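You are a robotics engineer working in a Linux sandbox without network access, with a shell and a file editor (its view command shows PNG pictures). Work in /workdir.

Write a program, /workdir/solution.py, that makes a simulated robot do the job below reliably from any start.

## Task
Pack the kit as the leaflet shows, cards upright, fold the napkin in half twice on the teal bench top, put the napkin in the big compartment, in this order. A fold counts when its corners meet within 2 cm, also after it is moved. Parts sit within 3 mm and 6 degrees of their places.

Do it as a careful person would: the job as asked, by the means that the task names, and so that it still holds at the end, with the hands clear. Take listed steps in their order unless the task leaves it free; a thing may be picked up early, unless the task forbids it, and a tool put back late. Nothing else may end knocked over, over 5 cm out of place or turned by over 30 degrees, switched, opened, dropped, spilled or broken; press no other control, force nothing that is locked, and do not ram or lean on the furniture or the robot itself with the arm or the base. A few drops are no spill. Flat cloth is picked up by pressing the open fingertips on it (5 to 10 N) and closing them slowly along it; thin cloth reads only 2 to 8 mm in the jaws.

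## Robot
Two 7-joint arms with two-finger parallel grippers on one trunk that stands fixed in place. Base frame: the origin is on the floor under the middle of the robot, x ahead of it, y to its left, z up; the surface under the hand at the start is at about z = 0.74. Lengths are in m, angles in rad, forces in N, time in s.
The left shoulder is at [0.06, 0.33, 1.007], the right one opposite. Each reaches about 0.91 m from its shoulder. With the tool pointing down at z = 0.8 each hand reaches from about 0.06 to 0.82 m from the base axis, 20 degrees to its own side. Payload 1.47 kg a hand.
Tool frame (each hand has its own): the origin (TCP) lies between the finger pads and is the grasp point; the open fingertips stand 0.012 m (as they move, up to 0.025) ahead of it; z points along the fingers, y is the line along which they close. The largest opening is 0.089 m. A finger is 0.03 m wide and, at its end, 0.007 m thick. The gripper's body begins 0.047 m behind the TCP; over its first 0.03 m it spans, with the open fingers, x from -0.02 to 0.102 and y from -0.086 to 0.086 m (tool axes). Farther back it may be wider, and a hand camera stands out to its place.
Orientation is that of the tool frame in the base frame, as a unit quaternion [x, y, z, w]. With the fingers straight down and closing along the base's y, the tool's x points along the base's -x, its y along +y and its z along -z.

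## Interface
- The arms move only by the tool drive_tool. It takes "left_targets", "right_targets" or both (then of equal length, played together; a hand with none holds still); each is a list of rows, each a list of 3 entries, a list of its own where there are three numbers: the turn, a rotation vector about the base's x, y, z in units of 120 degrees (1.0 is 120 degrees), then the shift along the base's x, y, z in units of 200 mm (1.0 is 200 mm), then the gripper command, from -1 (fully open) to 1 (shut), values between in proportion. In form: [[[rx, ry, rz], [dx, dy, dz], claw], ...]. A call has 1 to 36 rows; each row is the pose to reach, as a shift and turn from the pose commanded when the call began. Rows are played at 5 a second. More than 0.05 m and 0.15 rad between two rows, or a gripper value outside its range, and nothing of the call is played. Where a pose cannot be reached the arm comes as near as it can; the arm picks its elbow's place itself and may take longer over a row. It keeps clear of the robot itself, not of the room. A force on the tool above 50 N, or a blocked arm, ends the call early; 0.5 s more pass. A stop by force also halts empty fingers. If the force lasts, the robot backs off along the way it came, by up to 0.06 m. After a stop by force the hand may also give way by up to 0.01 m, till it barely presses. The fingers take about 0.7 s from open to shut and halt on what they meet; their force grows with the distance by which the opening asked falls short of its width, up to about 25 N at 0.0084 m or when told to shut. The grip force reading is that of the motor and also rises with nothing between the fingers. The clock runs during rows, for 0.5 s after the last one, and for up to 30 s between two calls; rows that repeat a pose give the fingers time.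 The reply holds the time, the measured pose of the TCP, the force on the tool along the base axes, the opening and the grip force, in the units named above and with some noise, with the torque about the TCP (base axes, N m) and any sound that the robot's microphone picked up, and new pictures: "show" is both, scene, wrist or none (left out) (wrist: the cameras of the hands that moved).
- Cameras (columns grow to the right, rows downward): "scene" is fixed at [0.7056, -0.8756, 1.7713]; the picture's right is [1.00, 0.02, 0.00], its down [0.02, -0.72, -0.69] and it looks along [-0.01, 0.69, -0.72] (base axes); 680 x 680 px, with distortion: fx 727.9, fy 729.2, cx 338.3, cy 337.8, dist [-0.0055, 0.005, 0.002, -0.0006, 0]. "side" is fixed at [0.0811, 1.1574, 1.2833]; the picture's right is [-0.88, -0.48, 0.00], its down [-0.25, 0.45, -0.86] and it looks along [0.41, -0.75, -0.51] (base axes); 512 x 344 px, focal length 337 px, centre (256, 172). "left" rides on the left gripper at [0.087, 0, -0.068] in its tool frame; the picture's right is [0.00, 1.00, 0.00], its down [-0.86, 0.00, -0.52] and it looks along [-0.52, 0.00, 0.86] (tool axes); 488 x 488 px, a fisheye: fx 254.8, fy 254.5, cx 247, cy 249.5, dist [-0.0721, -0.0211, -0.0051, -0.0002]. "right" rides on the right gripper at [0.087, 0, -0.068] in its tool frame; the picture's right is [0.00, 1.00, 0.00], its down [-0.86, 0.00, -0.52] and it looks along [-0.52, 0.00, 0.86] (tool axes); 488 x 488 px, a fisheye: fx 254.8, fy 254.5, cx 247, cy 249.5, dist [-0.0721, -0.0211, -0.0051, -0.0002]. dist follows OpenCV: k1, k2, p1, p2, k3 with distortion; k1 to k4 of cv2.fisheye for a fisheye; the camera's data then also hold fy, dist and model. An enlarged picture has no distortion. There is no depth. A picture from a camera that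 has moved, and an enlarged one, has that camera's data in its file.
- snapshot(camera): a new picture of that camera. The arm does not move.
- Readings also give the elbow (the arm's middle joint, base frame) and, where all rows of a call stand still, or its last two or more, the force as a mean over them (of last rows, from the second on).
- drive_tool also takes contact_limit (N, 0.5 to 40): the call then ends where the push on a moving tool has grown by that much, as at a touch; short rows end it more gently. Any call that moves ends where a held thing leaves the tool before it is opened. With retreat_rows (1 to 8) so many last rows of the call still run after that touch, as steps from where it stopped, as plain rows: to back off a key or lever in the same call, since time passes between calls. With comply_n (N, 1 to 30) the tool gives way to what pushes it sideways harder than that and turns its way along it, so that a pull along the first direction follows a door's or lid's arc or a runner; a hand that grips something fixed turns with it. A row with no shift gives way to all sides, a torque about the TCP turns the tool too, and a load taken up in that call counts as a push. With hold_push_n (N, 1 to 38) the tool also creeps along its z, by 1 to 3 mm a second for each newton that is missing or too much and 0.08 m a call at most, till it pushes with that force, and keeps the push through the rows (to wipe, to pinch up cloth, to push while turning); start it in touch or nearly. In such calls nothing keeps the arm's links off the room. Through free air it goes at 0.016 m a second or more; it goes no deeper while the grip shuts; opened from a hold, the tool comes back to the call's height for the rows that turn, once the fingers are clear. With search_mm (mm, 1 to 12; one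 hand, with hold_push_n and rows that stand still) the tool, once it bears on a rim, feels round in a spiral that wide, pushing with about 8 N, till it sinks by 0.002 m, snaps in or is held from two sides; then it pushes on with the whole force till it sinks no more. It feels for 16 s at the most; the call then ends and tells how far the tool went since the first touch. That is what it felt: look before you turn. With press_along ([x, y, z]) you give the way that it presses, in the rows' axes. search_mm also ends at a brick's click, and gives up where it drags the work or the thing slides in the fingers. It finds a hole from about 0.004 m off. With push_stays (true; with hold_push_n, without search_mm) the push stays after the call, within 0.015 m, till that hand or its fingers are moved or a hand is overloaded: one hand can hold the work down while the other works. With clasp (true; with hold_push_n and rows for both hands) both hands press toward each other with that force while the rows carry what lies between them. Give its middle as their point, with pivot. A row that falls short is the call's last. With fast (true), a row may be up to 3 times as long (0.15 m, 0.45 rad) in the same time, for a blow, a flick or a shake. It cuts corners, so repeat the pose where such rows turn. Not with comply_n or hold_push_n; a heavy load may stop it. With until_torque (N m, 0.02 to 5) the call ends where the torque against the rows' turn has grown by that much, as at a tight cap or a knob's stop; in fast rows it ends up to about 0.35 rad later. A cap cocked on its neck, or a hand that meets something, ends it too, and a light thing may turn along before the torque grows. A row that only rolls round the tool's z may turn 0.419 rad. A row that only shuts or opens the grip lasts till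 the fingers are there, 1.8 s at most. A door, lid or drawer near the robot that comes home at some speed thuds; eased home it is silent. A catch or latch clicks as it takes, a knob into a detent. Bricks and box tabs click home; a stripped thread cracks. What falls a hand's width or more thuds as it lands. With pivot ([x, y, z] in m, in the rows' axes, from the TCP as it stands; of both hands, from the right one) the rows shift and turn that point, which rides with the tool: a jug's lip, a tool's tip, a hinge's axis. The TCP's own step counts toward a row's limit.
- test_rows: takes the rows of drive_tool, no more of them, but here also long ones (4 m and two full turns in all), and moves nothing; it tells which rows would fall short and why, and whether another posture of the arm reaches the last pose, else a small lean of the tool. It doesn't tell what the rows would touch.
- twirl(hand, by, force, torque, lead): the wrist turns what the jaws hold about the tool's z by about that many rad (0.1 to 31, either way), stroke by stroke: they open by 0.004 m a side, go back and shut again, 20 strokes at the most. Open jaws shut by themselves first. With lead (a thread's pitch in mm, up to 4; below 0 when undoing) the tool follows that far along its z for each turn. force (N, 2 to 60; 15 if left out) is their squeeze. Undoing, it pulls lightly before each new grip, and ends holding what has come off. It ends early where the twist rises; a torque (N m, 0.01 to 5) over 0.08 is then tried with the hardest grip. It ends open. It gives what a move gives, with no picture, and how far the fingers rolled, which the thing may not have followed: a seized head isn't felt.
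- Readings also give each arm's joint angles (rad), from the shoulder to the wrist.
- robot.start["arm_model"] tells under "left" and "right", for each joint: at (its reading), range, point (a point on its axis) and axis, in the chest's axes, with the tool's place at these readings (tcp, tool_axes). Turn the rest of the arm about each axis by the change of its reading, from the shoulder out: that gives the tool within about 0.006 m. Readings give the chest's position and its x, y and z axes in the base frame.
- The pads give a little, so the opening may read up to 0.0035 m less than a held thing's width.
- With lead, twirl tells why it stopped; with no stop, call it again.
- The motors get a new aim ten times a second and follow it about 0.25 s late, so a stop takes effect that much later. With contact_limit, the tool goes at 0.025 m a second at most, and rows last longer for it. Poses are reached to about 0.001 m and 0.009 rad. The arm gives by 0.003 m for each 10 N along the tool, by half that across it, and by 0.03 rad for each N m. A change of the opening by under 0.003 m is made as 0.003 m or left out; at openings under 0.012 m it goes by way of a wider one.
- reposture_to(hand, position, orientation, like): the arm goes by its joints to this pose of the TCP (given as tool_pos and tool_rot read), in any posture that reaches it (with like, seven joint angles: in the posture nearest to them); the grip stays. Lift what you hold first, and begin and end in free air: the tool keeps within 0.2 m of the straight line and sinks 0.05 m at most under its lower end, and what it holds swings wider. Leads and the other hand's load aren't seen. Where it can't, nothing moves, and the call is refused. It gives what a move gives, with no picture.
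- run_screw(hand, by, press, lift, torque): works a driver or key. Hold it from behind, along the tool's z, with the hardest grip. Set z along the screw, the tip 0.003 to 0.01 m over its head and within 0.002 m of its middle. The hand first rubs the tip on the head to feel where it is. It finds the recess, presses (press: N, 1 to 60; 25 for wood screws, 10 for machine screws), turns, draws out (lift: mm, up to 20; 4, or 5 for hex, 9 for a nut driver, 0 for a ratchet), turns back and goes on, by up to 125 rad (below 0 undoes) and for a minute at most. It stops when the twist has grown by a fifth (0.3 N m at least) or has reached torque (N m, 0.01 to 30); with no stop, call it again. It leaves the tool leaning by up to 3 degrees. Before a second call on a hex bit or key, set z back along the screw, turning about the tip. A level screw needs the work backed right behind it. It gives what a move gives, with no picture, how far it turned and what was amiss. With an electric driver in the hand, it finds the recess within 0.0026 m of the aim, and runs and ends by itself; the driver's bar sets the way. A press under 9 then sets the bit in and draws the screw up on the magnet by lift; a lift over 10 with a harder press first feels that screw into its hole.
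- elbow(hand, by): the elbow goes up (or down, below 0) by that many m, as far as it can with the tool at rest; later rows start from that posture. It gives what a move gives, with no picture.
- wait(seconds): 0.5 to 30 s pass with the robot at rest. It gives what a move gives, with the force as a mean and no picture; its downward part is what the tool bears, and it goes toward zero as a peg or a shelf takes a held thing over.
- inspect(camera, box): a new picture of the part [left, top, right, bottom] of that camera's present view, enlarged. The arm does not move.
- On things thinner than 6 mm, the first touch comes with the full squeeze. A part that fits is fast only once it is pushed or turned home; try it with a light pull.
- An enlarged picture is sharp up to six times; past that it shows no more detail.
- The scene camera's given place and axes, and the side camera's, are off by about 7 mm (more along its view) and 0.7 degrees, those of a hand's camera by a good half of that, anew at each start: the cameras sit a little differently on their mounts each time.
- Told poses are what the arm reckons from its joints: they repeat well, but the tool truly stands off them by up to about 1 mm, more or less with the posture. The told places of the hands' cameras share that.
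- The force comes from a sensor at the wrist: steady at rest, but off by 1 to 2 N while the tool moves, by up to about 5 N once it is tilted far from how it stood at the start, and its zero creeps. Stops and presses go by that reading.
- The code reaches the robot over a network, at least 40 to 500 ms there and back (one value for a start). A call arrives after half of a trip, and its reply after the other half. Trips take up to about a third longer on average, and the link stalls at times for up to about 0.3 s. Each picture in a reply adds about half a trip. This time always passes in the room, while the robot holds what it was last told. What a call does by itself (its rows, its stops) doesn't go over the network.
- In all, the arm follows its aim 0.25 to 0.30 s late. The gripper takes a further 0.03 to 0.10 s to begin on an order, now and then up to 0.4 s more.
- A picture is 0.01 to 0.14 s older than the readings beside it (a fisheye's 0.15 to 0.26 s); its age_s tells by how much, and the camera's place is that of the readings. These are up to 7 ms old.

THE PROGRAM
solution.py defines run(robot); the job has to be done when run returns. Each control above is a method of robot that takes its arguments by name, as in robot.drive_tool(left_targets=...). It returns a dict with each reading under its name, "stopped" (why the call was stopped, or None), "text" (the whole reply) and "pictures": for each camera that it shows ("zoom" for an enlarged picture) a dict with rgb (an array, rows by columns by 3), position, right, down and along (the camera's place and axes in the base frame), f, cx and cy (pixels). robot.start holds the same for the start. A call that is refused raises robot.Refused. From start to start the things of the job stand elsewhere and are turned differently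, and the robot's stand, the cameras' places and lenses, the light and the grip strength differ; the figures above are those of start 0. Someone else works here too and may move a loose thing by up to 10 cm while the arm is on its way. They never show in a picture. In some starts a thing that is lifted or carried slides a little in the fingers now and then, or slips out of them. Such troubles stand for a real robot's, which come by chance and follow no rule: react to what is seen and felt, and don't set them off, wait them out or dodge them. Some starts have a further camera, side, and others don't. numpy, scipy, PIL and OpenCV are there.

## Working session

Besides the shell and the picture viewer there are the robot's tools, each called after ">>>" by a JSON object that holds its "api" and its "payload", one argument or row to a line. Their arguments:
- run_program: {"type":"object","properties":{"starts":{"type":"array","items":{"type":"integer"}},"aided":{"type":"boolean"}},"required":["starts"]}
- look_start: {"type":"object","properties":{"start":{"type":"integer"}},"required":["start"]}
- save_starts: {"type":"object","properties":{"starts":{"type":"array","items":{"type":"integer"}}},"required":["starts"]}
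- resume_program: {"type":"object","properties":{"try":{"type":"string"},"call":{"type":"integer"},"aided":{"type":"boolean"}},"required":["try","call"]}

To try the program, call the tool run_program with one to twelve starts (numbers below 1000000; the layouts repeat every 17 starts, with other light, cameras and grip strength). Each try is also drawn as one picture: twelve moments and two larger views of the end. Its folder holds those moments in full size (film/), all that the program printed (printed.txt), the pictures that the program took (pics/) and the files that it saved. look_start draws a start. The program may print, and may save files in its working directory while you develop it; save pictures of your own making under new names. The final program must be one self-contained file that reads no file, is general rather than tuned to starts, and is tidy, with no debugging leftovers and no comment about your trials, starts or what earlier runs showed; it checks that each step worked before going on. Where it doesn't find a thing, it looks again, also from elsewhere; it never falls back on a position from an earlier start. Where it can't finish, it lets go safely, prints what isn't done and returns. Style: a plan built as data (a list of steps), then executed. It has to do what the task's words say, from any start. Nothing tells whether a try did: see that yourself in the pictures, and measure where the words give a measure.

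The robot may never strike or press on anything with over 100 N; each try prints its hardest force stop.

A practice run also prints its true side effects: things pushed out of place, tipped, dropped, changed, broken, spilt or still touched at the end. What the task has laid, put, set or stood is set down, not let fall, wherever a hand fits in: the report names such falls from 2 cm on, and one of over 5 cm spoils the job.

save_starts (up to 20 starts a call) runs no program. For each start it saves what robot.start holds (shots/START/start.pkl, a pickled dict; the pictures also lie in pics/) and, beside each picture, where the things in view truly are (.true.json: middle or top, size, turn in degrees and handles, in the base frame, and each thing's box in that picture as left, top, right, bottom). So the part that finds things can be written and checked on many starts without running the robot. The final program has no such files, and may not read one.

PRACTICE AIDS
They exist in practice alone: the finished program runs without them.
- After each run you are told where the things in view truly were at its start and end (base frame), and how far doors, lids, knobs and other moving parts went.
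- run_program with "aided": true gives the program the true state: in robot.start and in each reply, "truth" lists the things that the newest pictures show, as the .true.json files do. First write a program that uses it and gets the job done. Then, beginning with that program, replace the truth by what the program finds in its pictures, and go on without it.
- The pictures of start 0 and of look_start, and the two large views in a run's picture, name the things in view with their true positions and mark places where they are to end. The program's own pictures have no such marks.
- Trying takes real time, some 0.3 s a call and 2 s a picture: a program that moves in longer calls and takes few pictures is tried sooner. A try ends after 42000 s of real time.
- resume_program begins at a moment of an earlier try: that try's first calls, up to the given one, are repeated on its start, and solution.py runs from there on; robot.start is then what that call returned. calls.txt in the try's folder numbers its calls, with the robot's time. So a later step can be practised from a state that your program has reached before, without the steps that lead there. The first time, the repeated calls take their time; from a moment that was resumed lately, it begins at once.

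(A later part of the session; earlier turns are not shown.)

```bash
cd /workdir && cat dev/p4_parts.py dev/p5_plan.py
```

```text
# ---------------------------------------------------------------- the parts

class Part:
    """A part of the kit. Its frame starts under its foot, and seat is that frame's place in the box.

    The patches (height, colour, size) tell how it looks from above. The fingers reach down to one of
    the heights in depths, each with its cost. It sinks by socket into its seat, the last of that by
    drop on its own where the fingers cannot follow.
    """

    def __init__(self, name, seat, socket, depths, patches, drop=0.0):
        self.name, self.seat, self.socket, self.patches = name, seat, socket, patches
        self.depths, self.drop = depths, drop
        self.pose, self.packed = None, False

    def grips(self):
        """The ways to hold it: (the tool's pose in its frame, the width held, how awkward that is)."""
        for depth, shallow in self.depths.items():
            for yaw, width, awkward in self.holds(depth):
                for tilt in rad(np.arange(0, 56, 5)):
                    corner = np.array([0.023 * np.sin(tilt) - 0.015 * np.cos(tilt), 0, -0.023 * np.cos(tilt) - 0.015 * np.sin(tilt)])
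                    pose = upright(depth * UP, yaw) @ tool([-max(corner[0], 0), 0, -corner[2]], 0, tilt)
                    yield pose, width, awkward + shallow + ((tilt - rad(22)) / rad(20)) ** 2


class Round(Part):
    """A container, given by its profile (r, z in mm) and the heights at which its colour changes."""

    rest, turns, sole = 0.0, rad(np.arange(0, 360, 10)), np.zeros((1, 3))

    def __init__(self, name, hole, profile, bands, depths, patches, drop=0.0):
        super().__init__(name, Pose([*HOLES[hole][:2], FLOOR]), TRAY - FLOOR, depths, patches, drop)
        self.r, self.z = np.array(profile, float).T * MM
        self.bands, self.height = np.array(bands) * MM, self.z[-1]
        levels = np.union1d(self.z, np.arange(0.01, self.height, 0.01))
        self.cloud = np.vstack([ring(z * UP, self.radius(z), count=16)[:, :3] for z in levels])

    def radius(self, z):
        return np.interp(z, self.z, self.r, -1, -1)

    def holds(self, depth):
        return [(0.0, 2 * self.radius(np.linspace(depth, self.height, 40)).max(), 0)]

    def outline(self, eye, sunk=0.0):
        """The rings and flank lines that stand out from this place."""
        levels = np.concatenate([self.z, self.bands])
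        slopes = np.diff(self.r) / np.diff(self.z)
        below, above = (np.array([1e3, *slopes, -1e3])[np.searchsorted(self.z, levels + step)] for step in (-1e-6, 1e-6))
        rows = []
        for k, z in enumerate(levels):
            circle = ring(z * UP, self.radius(z), count=40)
            sight = eye.p - circle[:, :3]
            low, high = ((sight * circle[:, 6:9]).sum(1) > slope * sight[:, 2] for slope in (below[k], above[k]))
            rows.append(circle[low | high if k >= len(self.z) else (low != high) & (below[k] > above[k])])
        for k, slope in enumerate(slopes):
            share = (self.r[k] + slope * (eye.p[2] - self.z[k])) / (norm(eye.p[:2]) + 1e-9)
            for side in (-1, 1) if abs(share) < 0.9 else ():
                out = heading(bearing(eye.p) + side * np.arccos(share))
                rows.append(edge(*[self.r[j] * out + self.z[j] * UP for j in (k, k + 1)], out, step=0.0025))
        rows = np.vstack(rows)
        rays = rows[:, None, :3] + unit(eye.p - rows[:, None, :3]) * np.arange(0.002, 0.11, 0.003)[:, None]
        return rows[(norm(rays[..., :2], axis=-1) > self.radius(rays[..., 2]) - 0.0003).all(1) & (rows[:, 2] >= sunk)]


class Flat(Part):
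    """A card or board that stands in a rack, with its x along its length."""

    rest, turns = 0.004, (0.0, np.pi)

    def __init__(self, name, place, size, mouth, depths, patches):
        super().__init__(name, upright(place, np.pi / 2), mouth - place[2], depths, patches)
        self.length, self.thickness, self.height = np.array(size) * MM
        self.sole = np.array([[-0.5, 0, 0], [0.5, 0, 0]]) * self.length
        self.cloud = np.array([[x, y * self.thickness / 2, z] for y in (-1, 1)
                               for x in np.linspace(-0.5, 0.5, size[0] // 6) * self.length
                               for z in np.linspace(0, self.height, 5)])

    def holds(self, depth):
        by_faces = [(yaw, self.thickness, 0) for yaw in (0, np.pi)]
        return by_faces + [(yaw, self.length, 1) for yaw in (-np.pi / 2, np.pi / 2) if self.length < 0.07]

    def outline(self, eye, sunk=0.0):
        """The edges between the faces that are seen from this place and those that are not."""
        half = np.array([self.length, self.thickness, self.height - sunk]) / 2
        middle, rows = (sunk + half[2]) * UP, []
        for axes in (np.roll(np.eye(3), k, 0) for k in range(3)):
            for one, other in (axes[1:] * [[a], [b]] for a in (-1, 1) for b in (-1, 1)):
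                centre = middle + half * (one + other)
                if ((eye.p - centre) @ one > 0) != ((eye.p - centre) @ other > 0):
                    reach = half * axes[0] - 0.0005 * axes[0]
                    rows.append(edge(centre - reach, centre + reach, unit(one + other), step=np.clip(norm(reach) / 15, 0.0003, 0.004)))
        return np.vstack(rows)


def kit():
    """The parts in the leaflet's order."""
    def jar(name, hole, colour):
        return Round(name, hole, [(15, 0), (15, 48), (13, 53), (14.4, 54.5), (14.4, 65), (13.6, 66)], [29, 39.6],
                     {0.033: 0, 0.042: 1}, [(0.065, colour, [0.029])])

    return [
        Flat('divider', (GUIDE_LINE, 0, FLOOR), (218, 6, 46), RIM, {0.02: 0},
             [(height, FOREST, [0.218, 0.008]) for height in (0.03, 0.046)]),
        Round('garlic bulb', 0, [(15, 0), (18, 5.5), (19.3, 9), (19.5, 19.5), (17, 27.5), (10, 36), (4, 42), (3, 52)], [],
              {0.011: 0, 0.016: 4}, [(0.022, IVORY, [0.037])], drop=0.0105),
        Round('salt pot', 1, [(20, 0), (20, 56.5), (19, 58)], [25, 41.8, 50], {0.026: 0, 0.034: 1}, [(0.057, WHITE, [0.04])]),
        Round('vinegar bottle', 2, [(18, 0), (18, 66), (14, 77), (8.2, 85), (7.7, 96), (9, 97), (9, 107)], [29, 55],
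              {0.088: 0}, [(0.105, GOLD, [0.018]), (0.072, AMBER, [0.034])]),
        Round('tamper', 3, [(16.5, 0), (16.5, 31.5), (9, 42), (8.4, 69), (11, 83), (6, 90)], [],
              {0.062: 0}, [(0.084, WOOD, [0.021]), (0.025, WOOD, [0.033])]),
        jar('dill jar', 4, GREEN), jar('mustard jar', 5, YELLOW), jar('chilli jar', 6, RED), jar('peppercorn jar', 7, BLACK),
        Flat('gift card', (SLOT_LINE, SLOTS[0][0], 0.004), (90, 3, 58), RACK, {0.035: 0},
             [(height, PAPER, [0.09, 0.006]) for height in (0.03, 0.055)]),
        Flat('price ticket', (SLOT_LINE, SLOTS[1][0], 0.004), (48, 4, 50), RACK, {0.0345: 0},
             [(0.015, WALNUT, [0.06, 0.032]), (0.048, BLACK, [0.048, 0.006])])]


def locate(part, views, pose, reaches, others=(), sunk=None, lean=0.0):
    """Lays the outline of a standing part onto the pictures; gives its pose and the share that was met."""
    sunk = sunk or (RACK - part.rest if part.rest else 0.0)
    terms = []
    for view in views:
        nearer = [other.pose(other.cloud) for other in others if norm(other.pose.p - view.eye.p) < norm(pose.p - view.eye.p)]
        terms.append((view, cover(view, nearer, gripper_mask(view)), lambda eye: part.outline(eye, sunk),
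                      lambda x, view=view: pose.nudged(x).inv() @ view.eye))
    x, met, count = fit(terms, np.array([0.01, 0.01, 0, lean, 0, 0.1 if part.rest else 0]) + 1e-6, reaches)
    return pose.nudged(x), met * (count > 12)


def locate_near(part, views, pose, reaches, others=(), lean=0.0):
    """The same, tried again from starts that are turned and shifted."""
    best = locate(part, views, pose, reaches, others, lean=lean)
    for step in np.array([[0, 0, 0.1], [0, 0.004, 0], [0.005, 0, 0]])[0 if part.rest else 1:]:
        middle = best[0]
        for k in (-1, 1, -2, 2, -3, 3):
            if best[1] < (0.98 if part.rest else 0.8):
                found = locate(part, views, middle.nudged(flat(k * step)), reaches, others, lean=lean)
                best = found if found[1] > best[1] + 0.02 else best
    return best


def spot_parts(parts, views, box):
    """Finds the parts on the bench: by their colours first, then by their outlines. Gives those not found."""
    chart = Chart(views, (0.2, box.p[1] - 0.56), (1.02, box.p[1] + 0.12))
    x, y, _ = np.moveaxis(box.inv()(chart.grid), -1, 0)
    beside = (abs(x) > 0.19) | (abs(y) > 0.13)
    guesses = []
    for part in parts:
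        for pose, colour in chart.guesses(part.patches, 3, beside):
            if colour > 0.1:
                pose, met = locate(part, views, pose + part.rest * UP, (0.005, 0.003, 0.002))
                guesses.append((colour + met, met, part, pose))
    missing, taken = list(parts), []
    for score, met, part, pose in sorted(guesses, key=lambda guess: -guess[0]):
        if part in missing and met > 0.35 and all(norm(pose.p - other) > 0.025 for other in taken):
            part.pose = locate_near(part, views, pose, (0.004, 0.003, 0.002))[0]
            missing.remove(part)
            taken.append(pose.p)
    spot_parts.guesses = guesses
    return missing


# ---------------------------------------------------------------- choosing a grasp

def box_cloud():
    """Points on the box's walls and guide posts."""
    lines = []
    for x0, x1, y, z in ((-0.166, 0.18, 0.118, RIM), (-0.1578, 0.1722, 0.11, RIM), (-0.1578, 0.1722, 0.11, 0.028)):
        loop = np.array([[x0, -y, z], [x1, -y, z], [x1, y, z], [x0, y, z]])
        lines += [edge(a, b, UP)[:, :3] for a, b in zip(loop, np.roll(loop, 1, 0))]
    return np.vstack(lines + [corners([0.047, -0.1045, RIM], [0.064, 0.1045, RIM])])


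BOX_CLOUD = box_cloud()


class Room:
    """What a hand has to keep clear of: the bench, the box and points on the things about."""

    def __init__(self, box, points):
        self.box, self.points = box, points

    def near(self, pose):
        return Room(self.box, self.points[norm(self.points - pose.p, axis=1) < 0.22])

    def ground(self, points):
        """The height of the bench, the box's floor or its tray under each point."""
        x, y, _ = np.moveaxis(self.box.inv()(points), -1, 0)
        return BENCH + ((abs(x - 0.007) < 0.17) & (abs(y) < 0.115)) * np.where(x > GUIDE_LINE + 0.003, TRAY, FLOOR)

    def gaps(self, pose, width, opening):
        """How far a hand is from the things and from the ground, while its fingers move between two widths."""
        inner, outer, tip = width / 2, opening / 2, max(fingertip(width), fingertip(opening))
        low, high = np.array([[[-0.015, inner, tip - 0.04], [0.015, outer + 0.007, tip]],
                              [[-0.009, inner, tip - 0.05], [0.009, outer + 0.015, tip - 0.01]],
                              [[-0.018, inner, -0.06], [0.018, outer + 0.04, tip - 0.037]],
                              [[-0.02, 0, -0.077], [0.102, 0.05, -0.047]],
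                              [[-0.045, 0, -0.3], [0.11, 0.075, -0.077]]]).transpose(1, 0, 2)
        local = pose.inv()(self.points)[:, None]
        local[..., 1] = abs(local[..., 1])
        hull = pose(np.where(corners([0, 0, 0], [1, 1, 1])[:, None], high, low * [1, 0, 1] - high * [0, 1, 0]).reshape(-1, 3))
        return (norm(np.maximum(0, np.maximum(low - local, local - high)), axis=-1).min(initial=1.0),
                (hull[:, 2] - self.ground(hull)).min())


class Stance:
    """One way for a hand to stand at a part, with its cost."""

    def __init__(self, hand, pose, grip, width, play, room):
        self.hand, self.pose, self.tool, self.width = hand, pose, pose @ grip, width
        self.opening = max(width + 2 * play, 0.013)
        self.cost = np.inf
        swing, spare = hand.arm.swing(self.tool), hand.arm.spare(self.tool + 0.06 * UP)
        if abs(swing) < rad(115) and spare > 0.008:
            gap, above = room.gaps(self.tool, width, self.opening)
            if gap > 0.4 * play and above > 0:
                self.cost = (swing / rad(50)) ** 2 + 8 * max(0, 1 - gap / (2 * play)) ** 2 + 4 * max(0, 1 - spare / 0.03) ** 2

    @cached_property
    def strain(self):
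        """The further cost of a posture with the wrist nearly straight, or folded close to the trunk."""
        joints = self.hand.arm.posture(self.tool)
        if joints is None or self.tool([0, 0, -0.25])[0] < 0.2:
            return np.inf
        return 30 * max(0, 0.3 - joints[5]) + 8 * max(0, joints[3] - 2.3)


def choose(hands, part, goal, room):
    """The best pair of stances, with one grip, to take the part where it is and to set it at the goal."""
    def stances(hand, pose, grip, width, play):
        near = room.near(pose)
        every = [Stance(hand, pose @ upright(0 * UP, yaw), grip, width, play, near) for yaw in part.turns]
        return sorted((stance for stance in every if stance.cost < np.inf), key=lambda stance: stance.cost)[:8]

    options = []
    for hand in hands:
        for grip, width, awkward in part.grips():
            takes = stances(hand, part.pose, grip, width, 0.004)
            sets = stances(hand, goal, grip, width, 0.0018) if takes else []
            options += [(awkward + take.cost + put.cost + (hand.side > 0), take, put) for take in takes for put in sets]
    best, least = None, np.inf
    for cost, take, put in sorted(options, key=lambda option: option[0]):
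        if cost < least and cost + take.strain < least and cost + take.strain + put.strain < least:
            best, least = (take, put), cost + take.strain + put.strain
    choose.cost = least
    return best
```

```bash
cd /workdir && cat dev/p6_pack.py dev/p9_job.py
```

```text
# ---------------------------------------------------------------- packing

class Hold:
    """A part in the fingers, with its pose in the tool frame.

    Later changes are measured against how it looked when it was gripped, so that errors of its model drop out.
    A card between the pads shows only its edge, so it is felt rather than looked at.
    """

    def __init__(self, hand, part):
        self.hand, self.part, self.width, self.pose = hand, part, hand.width, hand.pose.inv() @ part.pose
        self.edge_on = self.width < 0.01
        if self.edge_on:
            square = turn(np.cross(self.pose.R[:, 1], [0, np.sign(self.pose.R[1, 1]), 0]))
            self.pose = Pose(self.pose.p * [1, 0, 1], square @ self.pose.R)
        else:
            view = self.look()
            self.pose = view.tcp.inv() @ locate(part, [view], part.pose, (0.002, 0.001, 0.0007), lean=0.01 * bool(part.rest))[0]
            self.seen, self.clear = self.match(view, self.pose, (0.001, 0.0005, 0.003), (0.001, 0.0007))

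    @property
    def place(self):
        return self.hand.pose @ self.pose

    def keep(self, stopped):
        """Passes on why a move stopped, unless the part is gone."""
        if 'left the tool' in (stopped or '') or self.hand.width < 0.5 * self.width:
            raise Slipped(f'the {self.part.name} slipped out of the fingers')
        return stopped

    def move(self, *places, **options):
        return self.keep(self.hand.move(*[place @ self.pose.inv() for place in places], **options))

    def sink(self, level, limit):
        """Lowers the part's foot toward a height till it meets so much force; gives the height it is at."""
        self.move(self.place.at_height(level), pace=0.006, contact_limit=limit)
        return self.place.p[2]

    def look(self):
        points = self.pose(self.part.cloud)
        return self.hand.look(self.hand.pose(points[points[:, 0] > -0.06]), pad=10)

    def match(self, view, start, freedom, reaches):
        """Fits the outline, free by so much to sink, to shift level and to turn between the pads."""
        def moved(x):
            return Pose(x[0] * down + x[1] * np.cross([0, 1, 0], down) + [0, x[2], 0], turn([x[3], x[4], x[5]])) @ start

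        def outline(eye):
            rows = self.part.outline(eye)
            return rows[rows[:, 2] > RACK] if self.part.rest else rows

        down, eye = -view.tcp.R[2], view.tcp.inv() @ view.eye
        spread = [*freedom[:2], 0.0005, 0.001, freedom[2], 0.001]
        x, met, count = fit([(view, gripper_mask(view), outline, lambda x: moved(x).inv() @ eye)], spread, reaches)
        return moved(x), met * (count > 12)

    def check(self, view=None):
        """Looks whether the part has slid or turned in the fingers; tells if it was made out."""
        view = view or self.look()
        down = -view.tcp.R[2]
        tries = [self.match(view, self.seen + drop * down, (0.01, 0.0001, 0.001), (0.002, 0.001, 0.0007))
                 for drop in (0, 0.004, 0.008, 0.013)]
        seen, met = max(tries, key=lambda found: found[1])
        self.how = 'sunk', round(met, 2)
        if met < self.clear - 0.12:
            tries = [self.match(view, Pose(drop * down, turn([0, pitch, 0])) @ self.seen, (0.01, 0.01, 0.2), (0.004, 0.002, 0.001, 0.0007))
                     for drop in (0, 0.006, 0.012) for pitch in (0, -0.08, 0.08, -0.16, 0.16)]
            seen, met = max([(seen, met + 0.1)] + tries, key=lambda found: found[1])
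            self.how += ('free', round(max(t[1] for t in tries), 2))
        if met > 0.4:
            self.pose, self.seen = seen @ self.seen.inv() @ self.pose, seen
        return met > 0.4


class Packer:
    """Keeps track of the box and the parts, and sets the parts into their seats."""

    def __init__(self, rig):
        self.rig, self.box = rig, None
        self.parts = {part.name: part for part in kit()}

    def others(self, part=None):
        return [other for other in self.parts.values() if other is not part and other.pose]

    def room(self, part):
        return Room(self.box, np.vstack([self.box(BOX_CLOUD)] + [other.pose(other.cloud) for other in self.others(part)]))

    def place_box(self, box):
        self.box = box
        for part in self.parts.values():
            if part.packed:
                part.pose = box @ part.seat

    def seek_box(self, hand):
        for x, y in ((0.58, 0.1 * hand.side), (0.6, -0.1 * hand.side), (0.45, 0), (0.7, 0.2 * hand.side)):
            hand.go(viewpoint([x, y, BENCH], -0.3 * hand.side, rad(20), 0.45), hold=2)
            box = find_box(hand.look())
            if box:
                return self.place_box(box)
        raise Trouble('the box is not to be seen')

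    def calibrate(self, name):
        """Works out how the hand's camera really sits, from views of the box and of the fingers."""
        hand = getattr(self.rig, name)
        self.rig.other(hand).park()
        for _ in range(3):
            self.seek_box(hand)
            views, azimuth = [], hand.arm.azimuth(self.box.p)
            for yaw, tilt, distance, x in ((0, 31, 0.36, -0.04), (-45, 15, 0.3, -0.05), (45, 15, 0.3, -0.05),
                                           (0, 45, 0.3, 0.08), (0, 20, 0.22, -0.02)):
                hand.move(viewpoint(self.box([x, 0, 0.02]), azimuth + rad(yaw), rad(tilt), distance), hold=2)
                views.append(hand.look(self.box(BOX_CLOUD)))
            hand.grip(0.06)
            fingers = hand.look(hand.pose(corners([-0.015, -0.04, -0.01], [0.015, 0.04, 0.025])))
            hand.grip(OPEN)
            fix, box, met = solve_mount(views, fingers, self.box)
            say(name, 'cal', fix * 1000, met)
            if met > 0.5:
                hand.fix = fix
                return self.place_box(box)
        raise Trouble(f'the {name} camera cannot be calibrated')

    def survey(self):
        """Looks over the bench beside the box till every part still to be packed is found."""
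        hand, views = self.rig.right, []
        self.rig.left.park()
        hand.grip(OPEN)
        for spots in SURVEYS:
            for x, y, yaw, tilt in spots:
                hand.go(hand.arm.eased(overhead([x, self.box.p[1] + y, BENCH], rad(yaw), 0.33, rad(tilt))), hold=3)
                views.append(hand.look())
            missing = spot_parts([part for part in self.parts.values() if not part.packed], views, self.box)
            say('survey', [part.name for part in missing])
            if not missing:
                return
        raise Trouble('not found: ' + ', '.join(part.name for part in missing))

    def approach(self, part, take):
        """Takes the hand over the part and looks at it closely; tells if it stands as expected."""
        hand, expected = take.hand, part.pose
        self.rig.other(hand).park()
        hand.grip(take.opening + 0.03)
        stations, views = [take.tool + 0.06 * UP], []
        if take.width < 0.01:
            aside = part.pose.R[:, 1] * np.sign(part.pose.R[:, 1] @ (hand.arm.shoulder - part.pose.p))
            stations.insert(0, hand.arm.eased((take.tool + 0.12 * aside).at_height(CRUISE)))
        for station in stations:
            stopped = hand.go(station, hold=3)
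            views.append(hand.look(part.pose(part.cloud), pad=14))
        pose, met = locate_near(part, views, part.pose, (0.004, 0.003, 0.002, 0.001, 0.0007), self.others(part), 0.01 * bool(part.rest))
        say(' pre', stopped, (expected.inv() @ pose).p * 1000, np.degrees(wrap(pose.yaw - expected.yaw)), met)
        if met < 0.5:
            self.survey()
            return False
        part.pose = pose
        return expected.gap(pose)[0] < 0.005 and expected.gap(pose)[1] < 0.1

    def take(self, part, take, grip):
        """Grips the part; gives the hold, or None."""
        hand = take.hand
        hand.grip(take.opening)
        stopped = hand.move(grip + 0.03 * UP, grip, pace=0.02, contact_limit=4)
        if not stopped:
            hand.grip(0)
            if abs(hand.width - take.width) < 0.003:
                hold = Hold(hand, part)
                say(' grip', hand.width - take.width, ((hand.pose @ hold.pose).p - part.pose.p) * 1000, hold.edge_on or hold.clear)
                if hold.edge_on or hold.clear > 0.4:
                    return hold
        say(' NO GRIP', stopped, hand.width)
        hand.grip(take.opening)
        hand.move(hand.pose + 0.06 * UP, pace=0.02)
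        return None

    def carry(self, hold, goal):
        """Takes the part over its goal, just high enough to pass over what stands in between."""
        hand, start, points = hold.hand, hold.place, self.room(hold.part).points
        way = (goal.p - start.p)[:2]
        shares = np.clip((points[:, :2] - start.p[:2]) @ way / (way @ way + 1e-9), 0, 1)
        aside = norm(points[:, :2] - start.p[:2] - shares[:, None] * way, axis=1) - norm(hold.part.cloud[:, :2], axis=1).max()
        foot = max(BENCH + 0.06, points[aside < 0.03, 2].max(initial=0) + 0.02, points[aside < 0.15, 2].max(initial=0) - 0.025)
        hold.move(start.at_height(max(start.p[2], min(foot, start.p[2] + 0.02))), pace=0.012)
        stations = hand.route(goal @ hold.pose.inv(), foot + hand.pose.p[2] - hold.place.p[2])
        hold.keep(hand.travel(stations, 0.035))
        hold.keep(hand.move(stations[-1], hold=1))

    def sight_box(self, hold, seat):
        """Takes the box's pose anew as this hand sees it over the seat, and follows the box if it has been moved."""
        for _ in range(3):
            view = hold.hand.look(self.box(seat(corners([-0.1, -0.1, 0.016], [0.1, 0.1, 0.016]))))
            lumps = [other.pose(other.cloud) for other in self.others(hold.part)] + [hold.place(hold.part.cloud)]
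            hidden = cv2.dilate(cover(view, lumps, gripper_mask(view)), np.ones((5, 5)))
            x, met, count = fit([(view, hidden, box_outline, lambda x: self.box.nudged(x).inv() @ view.eye)],
                                [0.003, 0.003, 0.001, 0.0005, 0.0005, 0.02], (0.005, 0.003, 0.002, 0.001, 0.0007))
            say(' box', x * 1000, met, count)
            if met > 0.5 and count > 12:
                self.place_box(self.box.nudged(flat(x[[0, 1, 5]])))
                return
            hold.keep(hold.hand.move(hold.hand.arm.eased(hold.hand.pose + 0.15 * UP), hold=2))
            self.place_box(find_box(hold.hand.look(), self.box) or self.box)
            self.carry(hold, self.box @ seat)
        raise Trouble('the box is not to be made out')

    def tamp(self, hold, seat):
        """Presses a card's edge on the box's near wall, which sets it level in the fingers and tells how low it hangs."""
        wall = self.box @ Pose([-0.1617, seat.p[1], RIM], seat.R)
        self.carry(hold, wall)
        level = hold.sink(wall.p[2] - 0.004, 12)
        say(' tamp', (level - wall.p[2]) * 1000)
        hold.pose = hold.hand.pose.inv() @ hold.place.at_height(wall.p[2])
        self.carry(hold, self.box @ seat)

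    def lower(self, hold, goal):
        """Lowers the part into its seat, circling under a light push if it meets the edge; tells if it went in."""
        hand, part, floor = hold.hand, hold.part, goal.p[2]
        mouth, target = part.socket - part.drop, floor - 0.004 * (not part.drop)
        for k in range(4):
            stopped = hold.move(goal + (mouth + 0.012 - 0.0015 * k) * UP, pace=0.015, hold=1, contact_limit=4)
            if stopped or abs((goal.inv() @ hold.place)(part.sole) - part.sole)[:, :2].max() < 0.0005:
                break
        heights = [hold.sink(target, 2) - floor]
        for radius in (0.0012, 0.0012, 0.0018, 0.0024):
            if heights[-1] > 0.55 * mouth:
                middle = (goal @ hold.pose.inv()).at_height(hand.pose.p[2])
                circle = [middle + radius * heading(goal.yaw + k * np.pi / 4) for k in range(2, 11)]
                hold.keep(hand.play(circle + [middle], hold_push_n=2 if mouth > 0.02 else 3, press_along=[0, 0, -1]))
                heights.append(hold.place.p[2] - floor)
        if 0.001 < heights[-1] < mouth - 0.002:
            heights.append(hold.sink(target, 7) - floor)
        say(' lower', k, np.array(heights) * 1000, (goal.inv() @ hold.place).p[:2] * 1000)
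        if heights[-1] < 0.0045 or heights[0] - heights[-1] > max(mouth - 0.003, 0.008):
            if hold.edge_on or not part.rest or hold.check() and norm((goal.inv() @ hold.place).p[:2]) < 0.004:
                return True
        hold.move(hold.place.at_height(floor + mouth + 0.025), pace=0.01)
        return False

    def insert(self, hold, seat):
        for attempt in range(5):
            before = hold.pose
            if not hold.edge_on:
                ok = hold.check()
                say(' held', ok, (hold.pose.p - before.p) @ hold.hand.pose.R.T * 1000, turn_of(hold.pose.R @ before.R.T) * 1000, hold.how[1:])
            elif attempt:
                self.tamp(hold, seat)
            self.sight_box(hold, seat)
            probe(self, hold.part, hold.hand, hold.pose)
            if self.lower(hold, self.box @ seat):
                return
        raise Trouble(f'the {hold.part.name} does not go into its seat')

    def straighten(self, hand, part, top):
        """Nudges a card that leans in its slot upright, between fingers that do not quite grip it."""
        hand.grip(0.016)
        hand.move(top + -0.012 * UP, pace=0.01, hold=1)
        self.rig.grip([hand], part.thickness + 0.0025, rows=4)
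        hand.grip(0.016)

    def sits(self, hand, part):
        """Tells if the part stands where it was set: a card by a touch on its top, a container by a look."""
        if part.rest:
            top = part.pose(part.height * UP)
            yaw = hand.arm.azimuth(top) + wrap(part.pose.yaw - hand.arm.azimuth(top), np.pi)
            tap = hand.arm.eased(tips_at(top, yaw, 0.0, 0))
            hand.grip(0)
            hand.move(tap + 0.025 * UP)
            probe(self, part, None, None)
            touched = hand.move(tap + -0.007 * UP, pace=0.006, contact_limit=5)
            excess = hand.pose(corners([-0.015, 0, fingertip(0)], [0.015, 0, fingertip(0)]))[:, 2].min() - top[2]
            hand.move(tap + 0.008 * UP)
            if touched and part.socket < 0.02:
                self.straighten(hand, part, tap)
            hand.move(hand.pose + 0.04 * UP, pace=0.02)
            say(' tap', bool(touched), excess * 1000)
            probe(self, part, None, None)
            return bool(touched) and abs(excess) < 0.003
        view = hand.look(part.pose(part.cloud), pad=10)
        seen, met = locate(part, [view], part.pose, (0.003, 0.002, 0.001), self.others(part), part.socket)
        say(' sits', (part.pose.inv() @ seen).p * 1000, met)
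        return met > 0.4 and seen.gap(part.pose)[0] < 0.004

    def plan(self, part):
        """The stances to take the part to its seat, or else to stand it in the big compartment for another grip."""
        for goal in [part.seat + part.drop * UP] + [Pose(BAY)] * (not part.rest):
            pair = choose(self.rig.hands, part, self.box @ goal, self.room(part))
            if pair:
                return *pair, goal.p[0] != BAY[0]
        raise Trouble(f'no hand can take the {part.name} to its seat')

    def pack(self, name):
        part = self.parts[name]
        for _ in range(6):
            take, put, final = self.plan(part)
            hand, grip, seat = take.hand, take.pose.inv() @ take.tool, self.box.inv() @ put.pose
            say(name, hand.name, np.degrees(np.arccos(-take.tool.R[2, 2])), choose.cost, final)
            part.pose = take.pose
            hold = self.approach(part, take) and self.take(part, take, part.pose @ grip)
            if not hold:
                continue
            self.carry(hold, self.box @ seat)
            if final:
                self.insert(hold, seat)
            else:
                hold.sink(put.pose.p[2] - 0.004, 3)
            hand.grip(put.opening)
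            hand.move(hand.pose + 0.06 * UP, pace=0.02, hold=1)
            part.pose, part.packed = self.box @ seat + -part.drop * final * UP, final
            if final:
                if not self.sits(hand, part):
                    print('NOT SITTING', name)
                return
        raise Trouble(f'the {name} cannot be packed')


# Where the camera stands to look over the parts: x, y from the box, yaw and tilt in degrees.
SURVEYS = (((0.36, -0.27, 0, 10), (0.52, -0.36, 0, 17), (0.64, -0.2, 0, 23), (0.79, -0.3, 0, 31)),
           ((0.72, -0.42, -20, 25), (0.8, -0.14, 20, 33), (0.45, -0.15, 40, 12), (0.33, -0.42, -30, 8)))


# ---------------------------------------------------------------- the job

def make_plan(rig, packer, folder):
    """The steps of the job: (what it is, action, its arguments)."""
    return [
        ('raise the arms', rig.wake, ()),
        *[(f'calibrate the {name} camera', packer.calibrate, (name,)) for name in HANDS],
        ('find the parts', packer.survey, ()),
        *[(f'pack the {name}', packer.pack, (name,)) for name in packer.parts],
        ('find the napkin', folder.find, ()),
        ('fold the napkin once', folder.fold_first, ()),
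        ('fold the napkin again', folder.fold_second, ()),
        ('tighten the second fold', folder.tighten, ()),
        ('put the napkin in the big compartment', folder.stow, ()),
        ('take the hands away', rig.withdraw, ()),
    ]


def carry_out(action, arguments):
    """Does one step, and begins it anew if what it needs has been moved."""
    for _ in range(3):
        try:
            return action(*arguments)
        except Moved:
            continue
    return action(*arguments)


def run(robot):
    rig = Rig(robot)
    packer = Packer(rig)
    plan = make_plan(rig, packer, Folder(rig, packer))
    for number, (_, action, arguments) in enumerate(plan):
        try:
            carry_out(action, arguments)
        except (Trouble, robot.Refused) as trouble:
            print(f'Stopped: {trouble}. Not done: ' + '; '.join(name for name, _, _ in plan[number:-1]) + '.')
            rig.withdraw()
            return
    print('The kit is packed, and the napkin lies folded in the big compartment.')
```

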